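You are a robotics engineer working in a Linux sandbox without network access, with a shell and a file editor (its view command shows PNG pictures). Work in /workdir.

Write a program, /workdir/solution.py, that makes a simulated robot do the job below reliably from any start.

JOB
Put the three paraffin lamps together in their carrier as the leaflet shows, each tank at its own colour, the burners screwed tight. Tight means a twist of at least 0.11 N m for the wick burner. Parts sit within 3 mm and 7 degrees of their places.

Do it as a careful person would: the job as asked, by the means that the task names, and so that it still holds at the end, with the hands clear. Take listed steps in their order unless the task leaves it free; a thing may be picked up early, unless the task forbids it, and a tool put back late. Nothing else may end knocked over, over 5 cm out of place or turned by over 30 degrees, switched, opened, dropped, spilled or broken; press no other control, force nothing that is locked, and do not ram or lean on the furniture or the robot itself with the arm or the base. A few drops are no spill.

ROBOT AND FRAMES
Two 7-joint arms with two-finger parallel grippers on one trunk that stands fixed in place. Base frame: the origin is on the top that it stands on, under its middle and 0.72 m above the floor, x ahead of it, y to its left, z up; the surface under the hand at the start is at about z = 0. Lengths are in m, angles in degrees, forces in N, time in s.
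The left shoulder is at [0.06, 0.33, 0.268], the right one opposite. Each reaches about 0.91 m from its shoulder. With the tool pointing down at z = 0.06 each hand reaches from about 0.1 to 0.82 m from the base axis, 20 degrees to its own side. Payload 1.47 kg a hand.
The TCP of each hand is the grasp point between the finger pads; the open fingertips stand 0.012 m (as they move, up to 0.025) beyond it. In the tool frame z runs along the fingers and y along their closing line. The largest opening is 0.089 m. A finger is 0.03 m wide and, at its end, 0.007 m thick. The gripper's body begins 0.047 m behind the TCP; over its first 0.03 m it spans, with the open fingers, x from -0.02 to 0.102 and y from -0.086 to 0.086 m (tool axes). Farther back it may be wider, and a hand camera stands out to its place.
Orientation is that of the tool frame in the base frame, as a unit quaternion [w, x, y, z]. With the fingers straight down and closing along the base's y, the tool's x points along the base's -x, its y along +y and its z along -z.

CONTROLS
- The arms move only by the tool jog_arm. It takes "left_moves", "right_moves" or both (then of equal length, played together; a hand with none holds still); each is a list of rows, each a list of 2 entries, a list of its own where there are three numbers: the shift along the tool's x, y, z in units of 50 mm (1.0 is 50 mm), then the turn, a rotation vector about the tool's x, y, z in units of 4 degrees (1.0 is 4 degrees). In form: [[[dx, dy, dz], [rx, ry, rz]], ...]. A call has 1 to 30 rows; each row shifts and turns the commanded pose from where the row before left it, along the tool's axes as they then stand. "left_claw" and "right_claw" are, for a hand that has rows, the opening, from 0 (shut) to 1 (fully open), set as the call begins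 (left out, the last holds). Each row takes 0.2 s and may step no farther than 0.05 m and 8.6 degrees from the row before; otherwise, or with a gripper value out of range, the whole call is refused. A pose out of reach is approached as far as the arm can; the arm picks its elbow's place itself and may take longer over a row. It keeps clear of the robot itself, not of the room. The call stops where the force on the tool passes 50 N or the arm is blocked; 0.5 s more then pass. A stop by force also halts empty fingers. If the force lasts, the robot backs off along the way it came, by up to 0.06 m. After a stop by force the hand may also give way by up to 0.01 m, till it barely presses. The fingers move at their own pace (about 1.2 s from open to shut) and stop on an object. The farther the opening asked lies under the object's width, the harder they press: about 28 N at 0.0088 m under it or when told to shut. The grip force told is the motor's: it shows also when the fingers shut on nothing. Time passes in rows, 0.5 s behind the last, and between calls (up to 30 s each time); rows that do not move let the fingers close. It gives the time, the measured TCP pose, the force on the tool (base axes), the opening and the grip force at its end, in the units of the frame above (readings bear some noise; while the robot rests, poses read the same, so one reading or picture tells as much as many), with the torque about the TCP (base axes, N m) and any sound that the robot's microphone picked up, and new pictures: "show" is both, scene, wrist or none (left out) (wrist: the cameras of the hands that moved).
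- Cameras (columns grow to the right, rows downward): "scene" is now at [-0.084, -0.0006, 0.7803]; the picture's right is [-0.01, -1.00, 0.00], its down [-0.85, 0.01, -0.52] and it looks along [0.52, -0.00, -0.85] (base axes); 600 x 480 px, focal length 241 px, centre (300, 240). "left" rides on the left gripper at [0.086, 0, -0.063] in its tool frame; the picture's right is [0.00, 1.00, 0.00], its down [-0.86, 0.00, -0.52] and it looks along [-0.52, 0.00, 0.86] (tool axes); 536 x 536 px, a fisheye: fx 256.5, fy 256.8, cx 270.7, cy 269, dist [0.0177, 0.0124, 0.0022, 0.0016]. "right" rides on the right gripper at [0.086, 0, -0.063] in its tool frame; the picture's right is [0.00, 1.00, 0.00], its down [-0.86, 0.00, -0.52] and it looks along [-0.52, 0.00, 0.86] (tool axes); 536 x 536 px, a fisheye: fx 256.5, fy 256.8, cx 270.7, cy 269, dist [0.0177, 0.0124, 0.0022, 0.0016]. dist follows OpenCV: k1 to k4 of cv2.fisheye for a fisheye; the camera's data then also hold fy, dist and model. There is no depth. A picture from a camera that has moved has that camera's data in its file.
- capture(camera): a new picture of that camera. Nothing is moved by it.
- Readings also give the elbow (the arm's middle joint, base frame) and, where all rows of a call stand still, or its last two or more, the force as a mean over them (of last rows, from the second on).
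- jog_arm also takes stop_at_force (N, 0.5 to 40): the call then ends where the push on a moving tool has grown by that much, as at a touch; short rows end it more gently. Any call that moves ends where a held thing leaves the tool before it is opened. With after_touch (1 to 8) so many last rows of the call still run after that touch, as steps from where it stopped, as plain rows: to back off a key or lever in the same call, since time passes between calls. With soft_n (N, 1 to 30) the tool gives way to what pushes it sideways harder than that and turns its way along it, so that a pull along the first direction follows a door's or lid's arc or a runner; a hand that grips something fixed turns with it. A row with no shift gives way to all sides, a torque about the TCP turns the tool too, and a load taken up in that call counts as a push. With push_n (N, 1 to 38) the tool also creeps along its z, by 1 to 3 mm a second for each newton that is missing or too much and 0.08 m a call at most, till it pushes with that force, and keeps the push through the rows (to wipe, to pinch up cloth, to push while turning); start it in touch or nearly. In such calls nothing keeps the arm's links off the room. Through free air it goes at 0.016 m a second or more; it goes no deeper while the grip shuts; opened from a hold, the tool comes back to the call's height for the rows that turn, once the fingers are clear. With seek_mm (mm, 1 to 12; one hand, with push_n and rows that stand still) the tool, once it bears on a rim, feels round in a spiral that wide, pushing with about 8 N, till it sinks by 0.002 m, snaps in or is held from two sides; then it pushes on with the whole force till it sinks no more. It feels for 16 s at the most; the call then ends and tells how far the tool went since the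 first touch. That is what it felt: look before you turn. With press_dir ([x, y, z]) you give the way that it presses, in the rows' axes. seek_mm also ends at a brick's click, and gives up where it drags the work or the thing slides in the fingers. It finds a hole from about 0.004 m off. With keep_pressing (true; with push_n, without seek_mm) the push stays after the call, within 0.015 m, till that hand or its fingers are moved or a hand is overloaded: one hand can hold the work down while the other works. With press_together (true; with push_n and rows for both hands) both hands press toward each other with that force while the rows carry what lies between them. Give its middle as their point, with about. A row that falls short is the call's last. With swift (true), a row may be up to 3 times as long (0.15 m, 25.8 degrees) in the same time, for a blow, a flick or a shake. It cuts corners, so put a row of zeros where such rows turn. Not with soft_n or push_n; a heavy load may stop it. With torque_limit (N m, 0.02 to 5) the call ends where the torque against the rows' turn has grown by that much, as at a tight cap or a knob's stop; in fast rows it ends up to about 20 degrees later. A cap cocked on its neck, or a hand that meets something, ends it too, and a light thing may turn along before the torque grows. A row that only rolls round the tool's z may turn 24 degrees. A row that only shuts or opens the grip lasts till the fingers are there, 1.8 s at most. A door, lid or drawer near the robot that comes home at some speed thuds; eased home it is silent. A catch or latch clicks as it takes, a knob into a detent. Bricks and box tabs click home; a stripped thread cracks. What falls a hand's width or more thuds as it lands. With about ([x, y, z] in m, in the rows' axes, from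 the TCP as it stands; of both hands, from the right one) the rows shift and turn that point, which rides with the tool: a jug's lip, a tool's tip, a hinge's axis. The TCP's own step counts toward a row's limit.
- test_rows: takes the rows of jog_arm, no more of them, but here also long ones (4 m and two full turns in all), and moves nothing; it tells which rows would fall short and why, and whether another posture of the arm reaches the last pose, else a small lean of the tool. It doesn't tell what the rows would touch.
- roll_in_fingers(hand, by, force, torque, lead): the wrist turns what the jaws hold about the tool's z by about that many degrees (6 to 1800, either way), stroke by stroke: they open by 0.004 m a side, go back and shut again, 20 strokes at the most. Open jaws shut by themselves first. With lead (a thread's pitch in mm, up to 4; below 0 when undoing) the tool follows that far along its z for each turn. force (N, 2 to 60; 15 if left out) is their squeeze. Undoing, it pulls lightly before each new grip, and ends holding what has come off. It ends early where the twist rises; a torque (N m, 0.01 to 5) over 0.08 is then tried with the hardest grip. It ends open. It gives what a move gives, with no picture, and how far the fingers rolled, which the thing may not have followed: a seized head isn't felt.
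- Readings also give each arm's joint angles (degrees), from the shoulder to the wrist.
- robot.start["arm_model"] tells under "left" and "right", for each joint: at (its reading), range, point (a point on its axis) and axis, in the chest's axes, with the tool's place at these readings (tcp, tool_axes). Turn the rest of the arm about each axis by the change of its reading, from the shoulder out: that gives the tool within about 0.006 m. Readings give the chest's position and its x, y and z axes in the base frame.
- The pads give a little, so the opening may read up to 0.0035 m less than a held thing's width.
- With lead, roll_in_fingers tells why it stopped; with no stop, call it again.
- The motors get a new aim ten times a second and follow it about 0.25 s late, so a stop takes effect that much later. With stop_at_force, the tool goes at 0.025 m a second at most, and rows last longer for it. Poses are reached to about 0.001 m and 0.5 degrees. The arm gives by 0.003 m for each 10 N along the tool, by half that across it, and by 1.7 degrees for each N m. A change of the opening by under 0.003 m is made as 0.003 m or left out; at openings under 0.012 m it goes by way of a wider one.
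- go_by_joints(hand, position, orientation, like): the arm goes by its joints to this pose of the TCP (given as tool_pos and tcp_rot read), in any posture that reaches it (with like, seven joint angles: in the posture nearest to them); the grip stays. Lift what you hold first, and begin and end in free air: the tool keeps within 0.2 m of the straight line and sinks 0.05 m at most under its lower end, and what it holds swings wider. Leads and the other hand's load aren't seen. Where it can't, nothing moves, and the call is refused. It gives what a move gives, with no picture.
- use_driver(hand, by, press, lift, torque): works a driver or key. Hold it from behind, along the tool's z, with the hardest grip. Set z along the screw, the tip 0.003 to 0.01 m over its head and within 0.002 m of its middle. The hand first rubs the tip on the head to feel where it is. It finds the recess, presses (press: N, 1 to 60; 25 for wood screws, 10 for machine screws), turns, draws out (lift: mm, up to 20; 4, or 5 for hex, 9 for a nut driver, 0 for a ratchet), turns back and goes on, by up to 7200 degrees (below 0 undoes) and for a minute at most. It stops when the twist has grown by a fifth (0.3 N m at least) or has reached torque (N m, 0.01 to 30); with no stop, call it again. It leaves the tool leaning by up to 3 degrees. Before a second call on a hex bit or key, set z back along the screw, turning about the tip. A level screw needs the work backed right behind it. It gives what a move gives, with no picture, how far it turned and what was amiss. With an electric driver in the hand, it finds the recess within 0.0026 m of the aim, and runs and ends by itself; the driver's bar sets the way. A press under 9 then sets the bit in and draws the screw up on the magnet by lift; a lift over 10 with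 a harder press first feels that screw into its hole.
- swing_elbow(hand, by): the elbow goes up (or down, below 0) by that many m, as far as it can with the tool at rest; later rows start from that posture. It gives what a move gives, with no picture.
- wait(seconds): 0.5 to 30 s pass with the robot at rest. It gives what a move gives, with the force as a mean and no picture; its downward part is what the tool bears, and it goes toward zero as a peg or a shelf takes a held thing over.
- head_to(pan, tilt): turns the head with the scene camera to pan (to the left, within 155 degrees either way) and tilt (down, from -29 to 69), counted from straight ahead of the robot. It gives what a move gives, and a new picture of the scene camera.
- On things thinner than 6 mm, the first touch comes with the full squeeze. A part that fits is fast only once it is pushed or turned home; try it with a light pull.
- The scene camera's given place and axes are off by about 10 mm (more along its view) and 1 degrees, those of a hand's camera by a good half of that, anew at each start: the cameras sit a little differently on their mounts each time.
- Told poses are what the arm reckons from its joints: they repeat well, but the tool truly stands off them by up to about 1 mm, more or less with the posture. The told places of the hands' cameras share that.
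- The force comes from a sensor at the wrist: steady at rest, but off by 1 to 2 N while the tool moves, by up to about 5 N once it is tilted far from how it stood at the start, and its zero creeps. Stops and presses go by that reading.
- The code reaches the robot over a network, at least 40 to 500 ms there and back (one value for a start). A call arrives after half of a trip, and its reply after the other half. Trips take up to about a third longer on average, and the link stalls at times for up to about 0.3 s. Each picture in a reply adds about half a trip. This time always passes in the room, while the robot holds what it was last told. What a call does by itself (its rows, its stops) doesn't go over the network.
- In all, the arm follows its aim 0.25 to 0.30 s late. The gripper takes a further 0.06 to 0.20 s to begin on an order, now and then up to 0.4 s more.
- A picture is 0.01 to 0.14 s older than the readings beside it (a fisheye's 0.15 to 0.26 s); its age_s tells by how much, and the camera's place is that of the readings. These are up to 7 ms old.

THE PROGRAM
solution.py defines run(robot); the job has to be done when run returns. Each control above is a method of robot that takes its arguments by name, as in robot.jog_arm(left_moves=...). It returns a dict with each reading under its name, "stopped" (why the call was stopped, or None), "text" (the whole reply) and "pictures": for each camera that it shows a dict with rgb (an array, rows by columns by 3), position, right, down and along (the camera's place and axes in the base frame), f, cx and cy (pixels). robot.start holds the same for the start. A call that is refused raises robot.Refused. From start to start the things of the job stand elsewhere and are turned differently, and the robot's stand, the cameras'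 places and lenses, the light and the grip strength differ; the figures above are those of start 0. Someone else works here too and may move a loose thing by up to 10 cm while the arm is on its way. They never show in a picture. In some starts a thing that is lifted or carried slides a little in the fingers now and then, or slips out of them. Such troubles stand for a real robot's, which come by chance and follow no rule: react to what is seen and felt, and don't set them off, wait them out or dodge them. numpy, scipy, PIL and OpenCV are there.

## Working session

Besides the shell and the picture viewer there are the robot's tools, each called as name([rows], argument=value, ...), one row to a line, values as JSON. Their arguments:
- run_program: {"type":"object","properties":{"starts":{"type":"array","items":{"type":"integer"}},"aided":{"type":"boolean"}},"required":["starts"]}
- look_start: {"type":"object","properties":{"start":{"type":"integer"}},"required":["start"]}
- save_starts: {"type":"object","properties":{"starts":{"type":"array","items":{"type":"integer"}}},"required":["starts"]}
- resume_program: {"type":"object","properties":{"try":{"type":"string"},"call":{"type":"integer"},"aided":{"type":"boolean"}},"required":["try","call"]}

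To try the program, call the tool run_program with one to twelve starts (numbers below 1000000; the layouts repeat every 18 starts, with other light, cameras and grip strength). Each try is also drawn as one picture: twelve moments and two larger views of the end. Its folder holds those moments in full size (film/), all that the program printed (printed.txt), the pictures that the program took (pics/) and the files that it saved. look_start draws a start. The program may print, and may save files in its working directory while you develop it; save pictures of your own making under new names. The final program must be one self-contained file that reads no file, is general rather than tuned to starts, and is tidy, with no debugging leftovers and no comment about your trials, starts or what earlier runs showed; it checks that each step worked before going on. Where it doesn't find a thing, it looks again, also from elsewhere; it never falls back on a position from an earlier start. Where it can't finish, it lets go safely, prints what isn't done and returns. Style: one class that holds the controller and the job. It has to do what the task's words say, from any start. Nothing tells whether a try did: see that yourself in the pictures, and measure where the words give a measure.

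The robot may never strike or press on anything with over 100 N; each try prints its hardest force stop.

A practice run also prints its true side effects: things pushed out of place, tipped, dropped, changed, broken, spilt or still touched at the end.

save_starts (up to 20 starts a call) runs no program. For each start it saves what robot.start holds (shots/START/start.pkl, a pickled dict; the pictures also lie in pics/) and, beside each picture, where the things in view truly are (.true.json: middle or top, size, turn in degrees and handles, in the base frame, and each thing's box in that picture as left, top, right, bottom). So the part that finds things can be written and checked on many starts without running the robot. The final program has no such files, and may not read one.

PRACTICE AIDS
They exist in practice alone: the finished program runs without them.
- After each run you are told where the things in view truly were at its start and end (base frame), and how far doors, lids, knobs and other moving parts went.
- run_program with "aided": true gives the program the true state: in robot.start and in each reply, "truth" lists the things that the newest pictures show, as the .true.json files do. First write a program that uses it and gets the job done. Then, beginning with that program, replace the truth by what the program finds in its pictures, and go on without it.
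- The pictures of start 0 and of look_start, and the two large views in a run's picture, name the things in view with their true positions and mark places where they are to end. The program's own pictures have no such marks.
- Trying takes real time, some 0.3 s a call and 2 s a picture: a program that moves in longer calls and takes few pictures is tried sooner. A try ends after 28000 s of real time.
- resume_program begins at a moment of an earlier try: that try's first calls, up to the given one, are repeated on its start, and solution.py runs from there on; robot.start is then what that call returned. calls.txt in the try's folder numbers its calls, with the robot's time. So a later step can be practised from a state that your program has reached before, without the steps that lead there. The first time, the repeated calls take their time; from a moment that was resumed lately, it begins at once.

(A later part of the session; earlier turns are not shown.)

```bash
cd /workdir; wc -l src/*.py; cat src/a_head.py src/b_shapes.py
```

```text
  134 src/a_head.py
  283 src/b_shapes.py
  308 src/c_motion.py
  262 src/d_vision.py
  145 src/e_job.py
  125 src/f_plan.py
  297 src/g_job.py
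 1554 total
"""Assemble three paraffin lamps in their carrier with two arms and their wrist cameras.

Poses are 4 x 4 matrices in the base frame, lengths are in metres and angles in radians unless
a name says otherwise. A part's frame has its origin in the middle of its foot and z along its axis.
"""
import contextlib
import functools
import itertools
import math
from types import SimpleNamespace as Record

import cv2
import numpy as np
from scipy import ndimage
from scipy.sparse.csgraph import dijkstra
from scipy.spatial import ConvexHull, cKDTree
from scipy.spatial.transform import Rotation

HANDS = ("left", "right")
OTHER = {"left": "right", "right": "left"}
FULL_OPENING = 0.089
PARKED = np.radians([90, -8, -88, 68, 0, 110])
UP = np.array([0.0, 0.0, 1.0])
DOWNWARD = np.diag([-1.0, 1.0, -1.0, 1.0])
CAMERA_MOUNT = np.array([[0, -0.8556, -0.5176, 0.0864], [1, 0, 0, 0], [0, -0.5176, 0.8556, -0.0632], [0, 0, 0, 1]])


def shift(x=0.0, y=0.0, z=0.0):
    pose = np.eye(4)
    pose[:3, 3] = x, y, z
    return pose


def turn(axis, degrees):
    pose = np.eye(4)
    pose[:3, :3] = Rotation.from_euler(axis, degrees, degrees=True).as_matrix()
    return pose


def nudge(step):
    """The pose made of a shift and a rotation vector."""
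    pose = shift(*step[:3])
    pose[:3, :3] = Rotation.from_rotvec(step[3:6]).as_matrix()
    return pose


def invert(pose):
    return np.linalg.inv(pose)


def apply(pose, points):
    return np.asarray(points) @ pose[:3, :3].T + pose[:3, 3]


def unit(vectors):
    return vectors / np.maximum(np.linalg.norm(vectors, axis=-1, keepdims=True), 1e-12)


def angle(a, b):
    """Degrees between two directions."""
    return np.degrees(np.arccos(np.clip(np.sum(unit(a) * unit(b), -1), -1, 1)))


def heading(vector):
    return math.degrees(math.atan2(vector[1], vector[0]))


def blend(start, end, share):
    """The pose part way along the straight line and the shortest turn between two poses."""
    pose = start @ nudge(np.r_[0, 0, 0, share * Rotation.from_matrix(start[:3, :3].T @ end[:3, :3]).as_rotvec()])
    pose[:3, 3] += share * (end[:3, 3] - start[:3, 3])
    return pose


def box(x, y, z, colour=None, bevel=0.0):
    """A box between the given limits."""
    low, high = np.array([x, y, z], float).T
    half = (high - low) / 2
    corners = [signs * (half - bevel * cut) for signs in itertools.product((-1, 1), repeat=3) for cut in 1 - np.eye(3)]
    return Record(pose=shift(*(low + high) / 2), half=half, round=False, colour=colour, corners=np.array(corners))


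def rod(profile, colour=None):
    """A body turned about the z axis from pairs of radius and height."""
    radii, heights = np.array(profile, float).T
    middle, around = (heights[0] + heights[-1]) / 2, np.linspace(0, 2 * np.pi, 28, endpoint=False)
    corners = [(1.004 * r * math.cos(a), 1.004 * r * math.sin(a), z - middle) for r, z in profile for a in around]
    return Record(pose=shift(z=middle), half=np.array([radii.max(), radii.max(), heights[-1] - middle]), round=True,
                  colour=colour, corners=np.array(corners))


def tube(radius, z0, z1, colour=None):
    return rod([(radius, z0), (radius, z1)], colour)


def placed(pose, solids):
    return [Record(**{**vars(solid), "pose": pose @ solid.pose}) for solid in solids]


def distance(points, solids, limit=0.1):
    """Signed distance from points to the nearest solid, not told beyond the limit."""
    flat = np.ascontiguousarray(points.reshape(-1, 3).T, np.float32)
    best = np.full(flat.shape[1], float(limit))
    poses, halves = np.array([solid.pose for solid in solids]), np.array([solid.half for solid in solids])
    middles, reaches = poses[:, :3, 3], np.einsum("nab,nb->na", np.abs(poses[:, :3, :3]), halves) + limit
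    for i in np.flatnonzero(np.all((middles - reaches < flat.max(1)) & (middles + reaches > flat.min(1)), 1)):
        offsets = flat - np.float32(middles[i, :, None])
        near = np.flatnonzero(np.all(np.abs(offsets) < np.float32(reaches[i, :, None]), 0))
        local = np.abs(poses[i, :3, :3].T @ offsets[:, near])
        if solids[i].round:
            local[0], local[1] = np.hypot(local[0], local[1]), -1.0
        local -= halves[i, :, None]
        best[near] = np.minimum(best[near], np.linalg.norm(np.maximum(local, 0), axis=0) + np.minimum(local.max(0), 0))
    return best.reshape(points.shape[:-1])


def fingertip(opening):
    """How far the fingertips stand beyond the TCP at this opening."""
    return math.sqrt(0.055 ** 2 - (0.035465 - (FULL_OPENING - opening) / 2) ** 2) - 0.030


def gripper_balls(opening):
    """Rows of x, y, z and radius that fill the gripper, in the tool frame."""
    tip, half, wide = fingertip(opening), opening / 2, 0.0563 + 0.356 * opening
    side = [(x, half + 0.0035, tip - z, 0.0035)
            for x in (-0.0125, -0.006, 0, 0.006, 0.0125) for z in (0.0035, 0.011, 0.019, 0.027, 0.035)]
    side += [(x, half + 0.0065, tip - z, 0.006) for x in (-0.004, 0.004) for z in (0.015, 0.025, 0.035)]
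    side += [(0, y, z, 0.015) for y, z in np.linspace((half + 0.007, tip - 0.052), (wide - 0.014, -0.058), 3)]
    side += [(0.006, 0.028, z, 0.031) for z in (-0.076, -0.1, -0.125)]
    side += [(-0.032, 0.015, -0.1, 0.028), (0, 0.045, -0.16, 0.016)]
    middle = [(0.006, 0, -0.076, 0.029), (0, 0, -0.15, 0.047), (0.093, 0, -0.072, 0.022), (0.093, 0, -0.085, 0.022),
              (0.068, 0, -0.1, 0.012), (0.048, 0, -0.113, 0.012)]
    side = np.array(side)
    return np.vstack([side, side * [1, -1, 1, 1], middle])


PAINTS = ("red", "green", "blue")
COLOURS = (*PAINTS, "brass", "copper", "black", "white", "board", "glass", "rim", None)
WOOD_TINT = (0.15, 0.0, -0.24)
POCKETS = {"red": 0.096, "green": 0.0, "blue": -0.096}
SLOTS = (-0.088, 0.0, 0.088)
BITES = ((0.008, 0), (0.002, 0), (0.004, 0.007), (0.004, -0.007))
SHAPES = {
    **{paint + " tank": [
        box((-0.0267, 0.0267), (-0.0267, 0.0267), (0, 0.04), paint, 0.0023), tube(0.012, 0.04, 0.046, "brass"),
        tube(0.0075, 0.046, 0.0461, "black"), box((0.027, 0.0374), (-0.0098, 0.0098), (0.02, 0.04), "brass"),
        box((0.0292, 0.0348), (-0.0052, 0.0052), (0.04, 0.0401), "black")] for paint in PAINTS},
    "burner": [tube(0.0027, 0, 0.0203, "white"), tube(0.0065, 0.0203, 0.027, "brass"), tube(0.0119, 0.027, 0.035, "brass"),
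               tube(0.0211, 0.035, 0.0464, "brass"), tube(0.004, 0.0464, 0.057, "brass"), tube(0.0031, 0.057, 0.06, "black")],
    "dome": [rod([(0.0131, 0), (0.0131, 0.0194), (0.0088, 0.0251)], "copper"), tube(0.0056, 0.0251, 0.0252, "black")],
    "reflector": [box((-0.0008, 0.0008), (-0.0049, 0.0049), (0, 0.042), "brass"),
                  *placed(shift(z=0.0665) @ turn("y", 90), [tube(0.0261, -0.0015, 0.0015), tube(0.0264, 0, 0.0001, "rim")])],
    "fallen reflector": [box((-0.0008, 0.0008), (-0.0049, 0.0049), (0, 0.042), "brass"),
                         *placed(shift(z=0.0665) @ turn("y", 90), [tube(0.0261, -0.0015, 0.0015, "white")])],
    "chimney": [rod([(0.0182, 0), (0.0187, 0.011)], "glass"),
                rod([(0.0187, 0.011), (0.022, 0.025), (0.0228, 0.035), (0.0223, 0.041), (0.02, 0.051), (0.0156, 0.066)], "glass"),
                rod([(0.0156, 0.066), (0.0148, 0.096)], "glass"), tube(0.0136, 0.096, 0.0961, "rim")],
    "carrier": [box((-0.05, 0.05), (-0.15, 0.15), (0, 0.0283)),
                *[box((-0.03, 0.03), (y - 0.004, y + 0.004), (0.028, 0.052)) for y in (-0.141, 0.141)],
                *[box((-0.0484, -0.0372), (y - 0.029, y + 0.029), (0.0283, 0.0285), paint) for paint, y in POCKETS.items()]],
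    "leaflet": [box((0, 0.195), (-0.21, 0.21), (0, 0.001), "white"),
                *placed(turn("y", 29), [box((0, 0.002), (-0.21, 0.21), (0, 0.305), "white"),
                                        box((0.002, 0.06), (-0.2, 0.2), (0.04, 0.26))])],
    "rack": [box((-0.128, 0.128), (-0.051, 0.153), (0, 0.008), "board"), box((-0.12, 0.12), (-0.02, 0.02), (0, 0.038)),
             *[solid for x in SLOTS for solid in placed(shift(x), [tube(0.007, 0.038, 0.0381, "black")])]],
    "rail": [box((-0.127, 0.127), (-0.029, 0.173), (0, 0.008), "board"), box((-0.121, 0.121), (-0.016, 0.016), (0, 0.026))],
    "room": [box((-2, 2), (-2, 2), (-1, 0)), box((-2, 2), (-1, -0.62), (0, 0.25)), box((-2, 2), (-1, -0.595), (0.222, 0.25)),
             box((-2, 2), (-1, -0.635), (0, 0.6)), box((-2, 2), (-1, -0.665), (0, 2)),
             box((-2, -0.39), (-1, -0.46), (0, 2)), box((0.48, 2), (-1, -0.46), (0, 2))],
    "stand": [tube(0.055, 0, 0.1), box((-0.12, 0.088), (-0.04, 0.04), (0.08, 0.125)),
              box((-0.25, -0.04), (-0.08, 0.08), (0.68, 0.9)),
              *placed(shift(0.005, 0, 0.11) @ turn("y", -13), [tube(0.03, 0, 0.7)]),
              *[solid for y in (-0.33, 0.33) for solid in placed(shift(0.06, y), [
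                  tube(0.066, 0, 0.012), tube(0.048, 0, 0.15), box((-0.11, 0), (-0.03, 0.03), (0, 0.06))])]],
}
# The colour and blob size by which a part is spotted, the height of its middle, the tilts at which it can come to rest,
# and the likeness that is enough to believe in it.
LOOKS = {
    **{paint + " tank": Record(colour=paint, size=0.022, middle=0.022, tilts=(0, 90, 160), enough=0.5) for paint in PAINTS},
    "burner": Record(colour="brass", size=0.013, middle=0.04, tilts=(0, 62, 148), enough=0.32),
    "dome": Record(colour="copper", size=0.009, middle=0.012, tilts=(0, 90, 180), enough=0.5),
    "chimney": Record(colour="glass", size=0.012, middle=0.04, tilts=(0, 98), enough=0.42),
    "reflector": Record(colour="white", size=0.018, middle=0.0665, tilts=(90,), enough=0.2),
}
# The steps in the leaflet's order. A part's seat is given on the carrier or on its tank. It enters that by so much,
# and is pushed with so many newtons till the slack or less is left.
STEPS = {
    "tank": Record(spins=2, seat=shift(-0.0045, 0, 0.014), entry=0.0145, push=12, slack=0.005),
    "burner": Record(spins=18, seat=shift(z=0.019), entry=0.027, push=5, slack=0.012),
    "dome": Record(spins=18, seat=shift(z=0.057), entry=0.022, push=4, slack=0.004),
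    "reflector": Record(spins=2, seat=shift(0.032, 0, 0.022), entry=0.018, push=5, slack=0.009),
    "chimney": Record(spins=18, seat=shift(z=0.057), entry=0.025, push=4, slack=0.004),
}


def hold(width, middle, frame=DOWNWARD, pitches=(20, 140), bites=BITES, cost=0.0, press=0.0):
    """A way to hold a part across a width, with the tool in a frame at the middle of that width.

    The tool may pitch by so much for a seat and for a stopover. A bite tells how deep the middle lies between the fingers
    and how far to their side. The hand comes lower by the press, so that the fingers slide on the table.
    """
    return Record(width=width, middle=middle, frame=frame, pitches=pitches, bites=bites, cost=cost, press=press)


HOLDS = {
    "tank": (hold(0.0541, (0, 0, 0.029)), hold(0.0641, (0.005, 0, 0.029), turn("z", 90) @ DOWNWARD, cost=2)),
    "burner": (hold(0.0422, (0, 0, 0.042), pitches=(70, 140)),
               hold(0.0114, (0, 0, 0.0407), DOWNWARD @ turn("x", 90) @ shift(z=-0.0211), (-1, 10), BITES[:1], cost=10)),
    "dome": (hold(0.0269, (0, 0, 0.0185)),),
    "reflector": (hold(0.003, (0, 0, 0.068), turn("z", 90) @ DOWNWARD, (50, -1)),
                  hold(0.0522, (0, 0, 0.0665), DOWNWARD, (70, 90), ((-0.001, 0.0125), (-0.001, -0.0125)), 8, 0.002)),
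    "chimney": (hold(0.0296, (0, 0, 0.083)),),
}
HOVER = 0.06
SPARE = 0.01
TIGHTENING = 0.16
THREAD_DEGREES = 600
RETAKES = 6
CELL = 0.004
FLOOR_PLAN = np.stack(np.meshgrid(np.arange(-0.16, 0.8, CELL), np.arange(-0.84, 0.84, CELL), indexing="ij"), -1)


@functools.cache
def mesh(kind):
    """Face planes of a shape's convex pieces, and points along their edges with the two faces that meet there."""
    planes, starts, rows = [], [], []
    for solid in SHAPES[kind]:
        hull = ConvexHull(apply(solid.pose, solid.corners))
        faces, index = np.unique(hull.equations.round(7), axis=0, return_inverse=True)
        starts.append(len(planes))
        planes.extend(faces)
        spacing = max(0.002, solid.half.max() / 20)
        for face, (triangle, neighbours) in enumerate(zip(hull.simplices, hull.neighbors)):
            for k, neighbour in enumerate(neighbours):
                if solid.colour and index[face] < index[neighbour]:
                    a, b = hull.points[np.delete(triangle, k)]
                    count = max(round(np.linalg.norm(b - a) / spacing), int(solid.round))
                    rows += [(*(a + (b - a) * (i + 0.5) / count), *(b - a), *solid.pose[:3, 3], starts[-1] + index[face],
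                              starts[-1] + index[neighbour], COLOURS.index(solid.colour)) for i in range(count)]
    rows, tips = np.reshape(rows, (-1, 12)), np.vstack([apply(s.pose, s.corners) for s in SHAPES[kind]])
    return Record(planes=np.array(planes), starts=starts, colours=np.array([COLOURS.index(s.colour) for s in SHAPES[kind]]),
                  points=rows[:, :3], along=rows[:, 3:6], middles=rows[:, 6:9], faces=rows[:, 9:11].astype(int),
                  colour=rows[:, 11].astype(int), corners=tips, radius=np.linalg.norm(tips, axis=1).max())


def depths(kind, eye, rays):
    """How far rays from the eye run before they enter each piece of a shape, all in the shape's frame."""
    shape = mesh(kind)
    toward = rays @ shape.planes[:, :3].T + 1e-12
    reach = -(shape.planes[:, :3] @ eye + shape.planes[:, 3]) / toward
    enter = np.maximum.reduceat(np.where(toward < 0, reach, 0), shape.starts, 1)
    leave = np.minimum.reduceat(np.where(toward > 0, reach, np.inf), shape.starts, 1)
    return np.where(enter < leave, enter, np.inf)


def outline(kind, eye):
    """Points of a shape's colour borders as seen from the eye, with their outward directions and colours."""
    shape = mesh(kind)
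    facing = (shape.planes[:, :3] @ eye + shape.planes[:, 3] > 0)[shape.faces]
    on = facing[:, 0] != facing[:, 1]
    points, colours = shape.points[on], shape.colour[on]
    outward = unit(np.cross(points - eye, shape.along[on]))
    outward *= np.sign(np.sum(outward * (points - shape.middles[on]), 1, keepdims=True))
    beside = depths(kind, eye, unit(points + 0.0004 * outward - eye))
    nearest = beside.min(1)
    merged = np.isfinite(nearest) & (shape.colours[beside.argmin(1)] == colours)
    keep = ~merged & (nearest > np.linalg.norm(points - eye, axis=1) - 0.001)
    untinted = np.where(colours == COLOURS.index("glass"), 0.0027, 0)[:, None]
    return (points - untinted * outward)[keep], outward[keep], colours[keep]


def project(view, points):
    """Pixels at which a fisheye view shows these points."""
    local = (np.asarray(points) - view.pose[:3, 3]) @ view.pose[:3, :3]
    radius = np.hypot(local[..., 0], local[..., 1])
    off_axis = np.minimum(np.arctan2(radius, local[..., 2]), 1.6)
    bent = off_axis * np.polyval(view.lens, off_axis ** 2)
    return local[..., :2] * (bent / np.maximum(radius, 1e-12))[..., None] * view.focal + view.centre


def sample(image, pixels):
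    """Interpolated values of an image at a two-dimensional array of pixels."""
    return cv2.remap(image, pixels.astype(np.float32), None, cv2.INTER_LINEAR) / np.float32(255)


def ramp(values, low, high):
    return np.clip((values - low) / (high - low), 0, 1)


def ridges(image, width):
    """How far an image stands out in lines and spots narrower than so many pixels."""
    return cv2.morphologyEx(image, cv2.MORPH_TOPHAT, np.ones((width, width), np.uint8))


def colour_cast(rgb):
    """How much more red, green and blue than wood has the wooden things in a picture show."""
    levels = np.log(rgb[::4, ::4].reshape(-1, 3) + 8.0)
    tints = levels - levels[:, 1:2]
    wooden = (tints[:, 0] > -0.05) & (tints[:, 0] < 0.6) & (tints[:, 2] < -0.1) & (tints[:, 2] > -0.8) & (levels[:, 1] > 4.3)
    return np.exp(np.median(np.vstack([tints[wooden] - WOOD_TINT, np.zeros(3)]), 0))


def colour_maps(rgb):
    """How much each pixel looks like each of the COLOURS."""
    soft = cv2.GaussianBlur(rgb.astype(np.float32), (0, 0), 0.7)
    red, green, blue = np.log(soft + 8).transpose(2, 0, 1)
    u, v, light = red - green, green - blue, soft.max(2)
    cool, hue = -u - 0.5 * v, cv2.GaussianBlur(ramp(0.5 * v - u, -0.2, 0.2), (0, 0), 1)
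    maps = {
        "red": ramp(u - 1.4 * np.maximum(v, 0), 0.2, 0.6),
        "green": ramp(np.minimum(-u, 3 * v), 0, 0.35),
        "blue": ramp(-v - 0.3 * u, -0.04, 0.3),
        "brass": np.maximum(ramp(v - 0.3 * np.maximum(u - 0.3, 0), 0.34, 0.7),
                            ramp(v - u, 0.13, 0.3) * ramp(u, -0.08, 0) * ramp(light, 130, 190)),
        "copper": ramp(np.minimum(np.minimum(u - 0.1, 1.6 * v), u - 0.5 * v + 0.15), 0.2, 0.5),
        "black": ramp(light, 100, 30),
        "white": ramp(cool, -0.2, -0.05) * ramp(light, 40, 80),
        "board": 1 - hue,
        "glass": hue,
        "rim": ramp(ridges(cool, 9), 0.02, 0.3) * ramp(light, 30, 60),
    }
    return np.array([255 * maps[colour] for colour in COLOURS[:-1]], np.uint8)


def find_borders(view, points, outward, colours, reach):
    """Look across each outline point, as far as the reach, for the border of its colour.

    Gives the outward offsets in pixels, how clear each border is, and the metres that a pixel spans there.
    """
    pixel = np.linalg.norm(points - view.pose[:3, 3], axis=1) / view.focal[0]
    span = int(2 * max(reach / pixel.mean(), 1.5))
    steps = np.arange(-span - 8, span + 9) / 2
    at = project(view, points)
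    across = at[:, None] + steps[:, None] * (project(view, points + outward * pixel[:, None]) - at)[:, None]
    height, width = view.rgb.shape[:2]
    level = sample(view.maps.reshape(-1, width), np.clip(across, 0, height - 1) + np.outer(colours, [0, height])[:, None])
    rgb = sample(view.rgb, across)
    sharp = np.linalg.norm(rgb[:, 6:-10] - rgb[:, 10:-6], axis=2)
    drop = np.maximum(level[:, 4:-12], level[:, 6:-10]) - np.minimum(level[:, 10:-6], level[:, 12:-4])
    clear = ramp(drop, 0, np.where(colours == COLOURS.index("board"), 0.12, 0.6)[:, None])
    response = clear * sharp / (sharp + 0.5)
    faint, line = colours == COLOURS.index("glass"), colours == COLOURS.index("rim")
    response[faint] = np.maximum(level[faint, :-16] - level[faint, 16:], 0)
    response[line] = level[line, 8:-8]
    clear[faint], clear[line] = ramp(response[faint], 0, 0.12), ramp(response[line], 0, 0.25)
    steps, rows = steps[8:-8], np.arange(len(points))
    peak = (response * (1 - 2 * (steps / span) ** 2)).argmax(1)
    weights = np.maximum(response - 0.5 * response[rows, peak, None], 0) * (np.abs(steps - steps[peak, None]) < 2.1)
    return weights @ steps / (weights.sum(1) + 1e-9), clear[rows, peak], pixel


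def peaks(score, count, apart):
    """The highest cells of a score over the floor plan, as rows of x and y."""
    tops = np.argwhere((score == ndimage.maximum_filter(score, int(2 * apart / CELL) + 1)) & (score > 0))
    return FLOOR_PLAN[tuple(tops[np.argsort(-score[tuple(tops.T)])[:count]].T)]


def patch_mean(plan, x, y, yaw):
    """For each cell of a plan, its mean over a rectangle that is given in a frame turned by the yaw."""
    size = int(1.5 * np.abs([x, y]).max() / CELL)
    cells = np.stack(np.meshgrid(*[np.arange(-size, size + 1) * CELL] * 2, indexing="ij"), -1) @ turn("z", yaw)[:2, :2]
    inside = np.all((cells >= [x[0], y[0]]) & (cells <= [x[1], y[1]]), 2)
    return cv2.filter2D(plan, -1, inside / inside.sum(), borderType=cv2.BORDER_CONSTANT)


def resting_poses(kind, spot, ground):
    """Ways in which a part may stand or lie with its middle over a spot."""
    look, square = LOOKS[kind], kind.endswith("tank")
    for lean in look.tilts:
        for yaw in range(0, 360, 30 if square or lean % 180 else 360):
            for spin in (90, 180, 270) if square and lean else (0,):
                pose = shift(*spot) @ turn("z", yaw) @ turn("y", lean) @ turn("z", spin) @ shift(z=-look.middle)
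                yield shift(z=ground - apply(pose, mesh(kind).corners)[:, 2].min()) @ pose


def middle(part):
    return apply(part.pose, UP * LOOKS[part.kind].middle)


def corners(thing):
    return apply(thing.pose, mesh(thing.kind).corners)


def family(kind):
    return kind.split()[-1]


def tilt(pose):
    return angle(pose[:3, 2], UP)


def level(pose):
    """The upright pose with the same origin and heading."""
    return shift(*pose[:3, 3]) @ turn("z", heading(pose[:3, 0]))


def spins(kind):
    """Turns about its axis under which a part fits its seat alike."""
    count = 1 if family(kind) == "tank" else STEPS[kind].spins
    return [turn("z", 360 * i / count) for i in range(count)]


def is_at(part, pose, reach=0.003, degrees=7.0):
    offset = invert(pose) @ part.pose
    facing = {"tank": offset[0, 0], "reflector": abs(offset[0, 0])}.get(family(part.kind), 1)
    return np.linalg.norm(offset[:3, 3]) < reach and min(offset[2, 2], facing) > math.cos(math.radians(degrees))


def grips(kind, way, pitch, bite):
    """Tool poses, in a part's frame, that hold it in this way."""
    count, (depth, aside) = STEPS[family(kind)].spins, bite
    return [shift(*way.middle) @ turn("z", 360 * i / count) @ way.frame @ turn("y", pitch)
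            @ shift(aside, 0, depth - fingertip(way.width)) for i in range(count)]


class Stuck(Exception):
    """The job can't go on."""
```

```bash
cd /workdir; cat src/d_vision.py
```

```text
    # Seeing

    def make_view(self, hand, picture):
        """A wrist picture with its camera, its colour maps and how far it sees past the robot itself."""
        told = shift(*picture["position"])
        told[:3, :3] = Rotation.from_matrix(np.array([picture["right"], picture["down"], picture["along"]]).T).as_matrix()
        rgb = np.ascontiguousarray(picture["rgb"], np.uint8)
        self.casts[hand] = [*self.casts[hand], colour_cast(rgb)][:6]
        view = Record(hand=hand, told=told, pose=told @ self.correction[hand], tool=told @ invert(CAMERA_MOUNT),
                      lens=np.r_[picture["dist"][::-1], 1], focal=np.array([picture["f"], picture["fy"]]),
                      centre=np.array([picture["cx"], picture["cy"]]), rgb=rgb,
                      maps=colour_maps((rgb + 8.0) / np.median(self.casts[hand], 0) - 8),
                      robot=np.vstack([self.robot_balls(h, self.joints(h)) for h in HANDS]))
        self.shade(view)
        return view

    @staticmethod
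    def shade(view):
        rows, columns = view.rgb.shape[:2]
        view.coverage = None
        view.range = np.zeros((rows, columns), np.float32)
        cv2.circle(view.range, (columns // 2, rows // 2), int(0.53 * columns), 9.0, -1)
        view.range[:5] = view.range[-5:] = view.range[:, :5] = view.range[:, -5:] = 0
        offsets, radii = view.robot[:, :3] - view.pose[:3, 3], view.robot[:, 3]
        lengths = np.linalg.norm(offsets, axis=1)
        across = unit(np.cross(offsets, view.pose[:3, 0]))
        around = np.linspace(0, 2 * np.pi, 16, endpoint=False)[:, None, None]
        rims = offsets + 1.2 * radii[:, None] * (np.cos(around) * across + np.sin(around) * np.cross(unit(offsets), across))
        pixels = project(view, rims + view.pose[:3, 3]).round().astype(np.int32)
        shown = (lengths > 1.5 * radii) & (angle(offsets, view.pose[:3, 2]) < 85)
        for i in sorted(np.flatnonzero(shown), key=lambda i: -lengths[i]):
            cv2.fillConvexPoly(view.range, pixels[:, i].copy(), float(lengths[i]))

    def is_visible(self, view, points, without=()):
        """Which points a view shows, past the robot and the other things."""
        eye = view.pose[:3, 3]
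        lengths, rays = np.linalg.norm(points - eye, axis=1), unit(points - eye)
        column, row = np.clip(project(view, points).round().astype(int), 0, len(view.range) - 1).T
        visible = lengths < view.range[row, column]
        for thing in self.things:
            if thing.kind != "room" and not any(thing is other for other in without):
                away = thing.pose[:3, 3] - eye
                near = np.flatnonzero(visible & (away @ away - (rays @ away) ** 2 < mesh(thing.kind).radius ** 2))
                if len(near):
                    hits = depths(thing.kind, -away @ thing.pose[:3, :3], rays[near] @ thing.pose[:3, :3])
                    visible[near] = hits.min(1) > lengths[near] - 0.002
        return visible

    def borders(self, thing, pose, views, reach):
        """For each view, the visible outline of a thing at this pose and the borders found near it."""
        shape = "fallen reflector" if thing.kind == "reflector" and abs(pose[2, 0]) > 0.7 else thing.kind
        for view in views:
            points, outward, colours = outline(shape, apply(invert(pose), view.pose[:3, 3]))
            points, outward = apply(pose, points), outward @ pose[:3, :3].T
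            seen = self.is_visible(view, points, [thing]) if len(points) else []
            if np.sum(seen) > 5:
                points, outward, colours = points[seen], outward[seen], colours[seen]
                yield view, points, outward, colours, *find_borders(view, points, outward, colours, reach)

    def likeness(self, thing, pose, views, missed=20.0, granted=0.0):
        """The share of a thing's visible outline that the views bear out, with so many points missed or granted before."""
        found, total = granted, missed + granted
        for *_, colours, offsets, clear, _ in self.borders(thing, pose, views, 0.002):
            faint = colours == COLOURS.index("glass")
            found += np.sum(clear * np.exp(-(offsets / np.where(faint, 4, 1.3)) ** 2) * np.where(faint, 0.5, 1))
            total += np.sum(np.where(faint, 0.5, 1))
        return found / max(total, 1.0)

    def fit(self, thing, pose, views, spread, reaches, pivot=None, calibrate=None):
        """Refine a pose until the thing's outline lies on the borders in the views.

        The spread tells how far the pose may be off, in millimetres along and degrees about the axes of the pivot.
        With a hand to calibrate, the place of its camera is refined along with it. The last unknown is a common
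        swelling of the outline, so that blur isn't taken for nearness.
        """
        if pivot is None:
            pivot = shift(*apply(pose, UP * LOOKS[thing.kind].middle) if thing.kind in LOOKS else pose[:3, 3])
        prior = np.r_[np.multiply(spread, np.repeat([0.001, np.pi / 180], 3)), np.repeat([0.008, 0.012], 3), 0.5] ** -2.0
        first, moved = invert(pivot) @ pose, np.zeros(13)
        for reach in reaches:
            rows = []
            for view, points, outward, colours, offsets, clear, pixel in self.borders(thing, pose, views, reach / 1000):
                slopes = [np.c_[outward @ frame[:3, :3], np.cross(points - frame[:3, 3], outward) @ frame[:3, :3]]
                          for frame in (shift(*(pivot[:3, :3] @ moved[:3])) @ pivot, view.pose)]
                noise = pixel * np.where(colours == COLOURS.index("glass"), 5, 1)
                rows.append(np.c_[slopes[0], slopes[1] * -float(view.hand == calibrate), pixel, offsets * pixel, clear, noise])
            if not rows:
                break
            rows = np.vstack(rows)
            slopes, (misses, clear, noise), step = rows[:, :13], rows[:, 13:].T, np.zeros(13)
            for tolerance in (0.5, 0.3, 0.15):
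                outlier = (misses - slopes @ step) / (tolerance * reach / 1000 + 0.4 * noise)
                weighted = slopes.T * clear / (3 * noise * (1 + outlier ** 2)) ** 2
                step = np.linalg.solve(weighted @ slopes + np.diag(prior), weighted @ misses - prior * moved)
            moved[:12] += step[:12]
            pose = pivot @ nudge(moved) @ first
            if calibrate:
                self.correction[calibrate] = self.correction[calibrate] @ nudge(step[6:])
                for view in views:
                    view.pose = view.told @ self.correction[view.hand]
        return pose

    def best_fit(self, thing, poses, views, spread, reach=10, favour=0.0):
        """The likeness and the refined pose of the best of several guesses, of which the first may be favoured."""
        guesses = [(pose, favour * (i == 0)) for i, pose in enumerate(poses)]
        for keep, reaches in ((5, (reach, 0.7 * reach)), (2, (5, 4, 3)), (1, (2, 1.5, 1))):
            guesses = [(self.fit(thing, pose, views, spread, reaches), bonus) for pose, bonus in guesses]
            guesses.sort(key=lambda guess: -self.likeness(thing, guess[0], views, 150 * len(views)) - guess[1])
            del guesses[keep:]
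        return self.likeness(thing, guesses[0][0], views), guesses[0][0]

    def views_of(self, point, views, count=3):
        """The nearest views that show a point."""
        def remoteness(view):
            probes = np.asarray(point) + 0.02 * np.array([[1, 0, 0], [0, 1, 0], [-1, 0, 0], [0, -1, 0]])
            fixed = [thing for thing in self.things if thing.kind not in ("leaflet", "stand")]
            return np.linalg.norm(point - view.pose[:3, 3]) + 0.3 * np.sum(~self.is_visible(view, probes, fixed))
        ranked = sorted(((remoteness(view), i) for i, view in enumerate(views)))
        return [views[i] for far, i in ranked[:count] if far < 0.9]

    def from_above(self, views, colour, height):
        """How much of a colour the views see at one height over each cell of the floor plan, and how well they see it."""
        points = np.dstack([FLOOR_PLAN, np.full(FLOOR_PLAN.shape[:2], height)])
        total, weights = np.zeros((2, *points.shape[:2]), np.float32)
        for view in views:
            if view.coverage is None:
                eye, coarse = view.pose[:3, 3], (points * [1, 1, 0] + 0.03 * UP)[1::3, 1::3]
                small = [thing for thing in self.things if thing.kind not in ("leaflet", "stand")]
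                seen = self.is_visible(view, coarse.reshape(-1, 3), small).reshape(coarse.shape[:2])
                seen &= self.on_table(eye + (coarse - eye) * eye[2] / (eye[2] - 0.03))
                view.coverage = seen * (1 + (np.linalg.norm(coarse - eye, axis=2) / 0.35) ** 2) ** -3
            weight = cv2.resize(view.coverage, points.shape[1::-1])
            total += weight * sample(view.maps[COLOURS.index(colour)], project(view, points))
            weights += weight
        return total / (weights + 1e-6), ramp(weights, 0.003, 0.02)

    def on_table(self, points):
        if self.room.pose is None:
            return np.ones(points.shape[:-1], bool)
        return np.all(np.abs(apply(invert(self.room.pose), points)[..., :2] - [0.05, 0]) < [0.395, 0.595], -1)

    def find_carrier(self, views):
        """The carrier's pose from its three coloured strips, or None."""
        found = []
        for view in views:
            plans = [np.multiply(*self.from_above([view], paint, 0.0285)) for paint in PAINTS]
            scores = np.array([sum(np.minimum(patch_mean(plan, (-0.052, -0.034), (y - 0.029, y + 0.029), yaw), 0.5)
                                   - patch_mean(plan, (-0.07, -0.016), (y - 0.04, y + 0.04), yaw)
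                                   for plan, y in zip(plans, POCKETS.values())) for yaw in range(-40, 41, 8)])
            yaw, *cell = np.unravel_index(scores.argmax(), scores.shape)
            guess = shift(*FLOOR_PLAN[tuple(cell)]) @ turn("z", 8 * yaw - 40)
            likeness, pose = self.best_fit(self.carrier, [guess], [view], [10, 10, 0.3, 0.1, 0.1, 5])
            if likeness > 0.25 and scores.max() > 0.35:
                found.append((np.linalg.norm(pose[:3, 3] - view.pose[:3, 3]) - likeness, pose))
        return min(found, key=lambda pair: pair[0])[1] if found else None

    def locate_board(self, board, views):
        """Find the rack or the rail on its side of the table, by its board's reddish hue. Tells whether the views show it."""
        hue, seen = self.from_above(views, "board", 0.008)
        hue -= np.median(np.r_[hue[seen > 0.5], 0.5])
        leftward = apply(invert(self.room.pose), np.dstack([FLOOR_PLAN, 0 * hue]))[..., 1]
        plan = seen * np.clip(hue - 0.07, -0.07, 0.07) * (np.abs(hue - 0.1) < 0.3) * (np.abs(leftward) > 0.16)
        slab, bests = SHAPES[board.kind][0], []
        limits = slab.pose[:2, 3, None] + np.outer(slab.half[:2], [-1, 1])
        for yaw in heading(self.room.pose[:3, 0]) + np.arange(-30, 31, 3):
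            score = patch_mean(plan, *limits, yaw) - 0.8 * patch_mean(plan, *(limits + [-0.03, 0.03]), yaw)
            score *= leftward * (1 if board is self.rack else -1) > 0.15
            bests.append((score.max(), shift(*FLOOR_PLAN.reshape(-1, 2)[score.argmax()]) @ turn("z", yaw)))
        known = board.pose is not None
        guesses = [board.pose] * known + [pose for _, pose in sorted(bests, key=lambda best: -best[0])[:5]]
        close = self.views_of(apply(guesses[0], [0, 0.05, 0.04]), views, 5)
        likeness, pose = self.best_fit(board, guesses, close, [10, 10, 0.1, 0.1, 0.1, 5], 15, 0.06 * known)
        if not known or likeness > max(0.35, self.likeness(board, board.pose, close) + 0.1):
            board.pose = pose
        return likeness > 0.35

    def ground(self, spot):
        """The height of the table, board or carrier under a spot."""
        eye = np.r_[spot[:2], 1.0]
        return max(1 - depths(t.kind, apply(invert(t.pose), eye), -t.pose[2:3, :3]).min()
                   for t in self.things if t.kind in ("room", "carrier", "rack", "rail"))

    def identify(self, part, poses, views):
        """Give a part the likeliest of some poses, squared up where it stands upright or lies flat."""
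        favour = 0.04 * (part.kind == "reflector" and part.pose is not None)
        part.likeness, part.pose = self.best_fit(part, poses, views, [8, 8, 4, 8, 8, 15], favour=favour)
        spot, is_round, reaches = middle(part), len(spins(part.kind)) > 2, (5, 3, 2, 1.5, 1)
        if part.kind == "reflector" and abs(part.pose[2, 0]) > 0.997:
            ground = max(self.ground(point) for point in (corners(part)[::7] + 2 * spot) / 3)
            flats = resting_poses(part.kind, spot[:2], ground if abs(spot[2] - ground) < 0.006 else spot[2] - 0.0015)
            flat = max(flats, key=lambda pose: pose[:3, 2] @ part.pose[:3, 2])
            flat = shift(*spot[:2]) @ turn("z", heading(part.pose[:3, 2]) - heading(flat[:3, 2])) @ shift(*-spot[:2]) @ flat
            part.pose = self.fit(part, flat, views, [3, 3, 0.01, 0.01, 0.01, 3], reaches)
        elif tilt(part.pose) < (30 if is_round else 4):
            upright = shift(*spot - UP * LOOKS[part.kind].middle) @ turn("z", 0 if is_round else heading(part.pose[:3, 0]))
            upright = self.fit(part, upright, views, [3, 3, 2, 0.01, 0.01, 0.01 if is_round else 3], reaches)
            if tilt(part.pose) < 4 or part.kind == "burner" or self.likeness(part, upright, views) > part.likeness - 0.02:
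                part.pose = upright
        if is_round and tilt(part.pose) > 1:
            part.pose = part.pose @ turn("z", heading(part.pose[2, :2]))
        return part

    def identify_in_slot(self, part, views):
        """Measure a reflector in the rail. It can tip a little there, and the rail may have been shifted."""
        foot = level(part.pose)
        kept = self.fit(part, foot, views, [1, 1, 0.1, 0.1, 1.5, 1], (4, 3, 2, 1.5, 1), foot)
        shifted = self.fit(part, foot, views, [6, 6, 0.1, 0.1, 1.5, 3], (16, 12, 9, 6, 4, 3, 2, 1.5, 1), foot)
        fits = [(self.likeness(part, pose, views), pose) for pose in (kept, shifted)]
        part.likeness, part.pose = fits[int(fits[0][0] < 0.72 * fits[1][0])]
        return part

    def stands_upright(self, seat, view):
        """Whether the bright edge of a seated reflector, seen from straight above, lies over its foot."""
        shine = 255 * cv2.GaussianBlur(ramp(ridges(view.rgb.min(2).astype(np.float32), 13), 25, 120), (0, 0), 1.3)
        around = np.radians(np.arange(-60, 61, 4))
        edge, leans = 0.0261 * np.c_[0 * around, np.sin(around), np.cos(around)] + 0.0665 * UP, np.arange(-6, 7)
        bright = sample(shine, project(view, [apply(seat @ turn("y", lean), edge) for lean in leans])).mean(1)
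        return bright[np.abs(leans) < 2].max() > max(0.1, 0.5 * bright[np.abs(leans) > 2].max())

    def blobs(self, kind, views, count):
        """Points where the views show a patch of about the size and colour of a part."""
        look, spots = LOOKS[kind], []
        for height in {"burner": (0.022, 0.055), "reflector": (0.004,)}.get(kind, (0.7 * look.middle + 0.005,)):
            plan, seen = self.from_above(views, look.colour, height)
            if kind in ("chimney", "reflector"):
                tinted = [s for t in self.things if t.kind in ("carrier", "leaflet") for s in placed(t.pose, SHAPES[t.kind])]
                seen *= distance(np.dstack([FLOOR_PLAN, 0 * plan + 0.01]), tinted) > 0.012
                for other in self.things:
                    if family(other.kind) in ("tank", "burner"):
                        seen *= np.linalg.norm(FLOOR_PLAN - middle(other)[:2], axis=2) > 0.018 + 1.7 * LOOKS[other.kind].size
            near, wide = [ndimage.gaussian_filter(plan * seen, size) / (ndimage.gaussian_filter(seen, size) + 1e-6)
                          for size in (look.size / CELL, 2.5 * look.size / CELL)]
            spots += [np.r_[spot, height] for spot in peaks(seen * (near - wide - 0.01), count, 0.02)]
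        return spots

    def find_parts(self, kind, views, count):
        """Parts of a kind that the views show and that aren't known yet, the likeliest first."""
        found, others = [], [thing for thing in self.things if thing.kind in LOOKS]
        for spot in self.blobs(kind, views, count):
            close = self.views_of(spot, views)
            if close and all(np.linalg.norm(middle(other)[:2] - spot[:2]) > 0.015 for other in others):
                grounds = [0.011 if spot[2] > 0.05 else 0.004] + [ground for ground in [self.ground(spot)] if ground > 0.02]
                poses = [pose for ground in grounds for pose in resting_poses(kind, spot[:2], ground)
                         if kind != "burner" or (tilt(pose) < 4) == (ground == 0.011)]
                found.append(self.identify(Record(kind=kind, pose=None, tries=0), poses, close))
        if kind == "reflector":
            found += [self.identify_in_slot(part, self.views_of(middle(part), views)) for part in self.slotted_reflectors()]
        for part in found:
            part.likeness -= self.doubt(part)
        found.sort(key=lambda part: -part.likeness)
        return [part for i, part in enumerate(found) if part.likeness > LOOKS[kind].enough
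                and all(np.linalg.norm(middle(part) - middle(other)) > 0.025 for other in found[:i] + others)]

    def doubt(self, part):
        """By how much to lower the likeness of a part that is new: where it lies oddly, or wasn't found before from close by."""
        outside = corners(part)[:, 2].min() < -0.01 or not self.on_table(middle(part))
        mistaken = sum(other.kind == part.kind and np.linalg.norm(middle(other) - middle(part)) < 0.02 for other in self.phantoms)
        return 0.25 * (part.kind in ("chimney", "reflector") and tilt(part.pose) > 45) + 0.3 * outside + 0.12 * mistaken

    def slotted_reflectors(self):
        return [Record(kind="reflector", pose=self.rail.pose @ shift(x, 0, 0.008), tries=0) for x in SLOTS]
```

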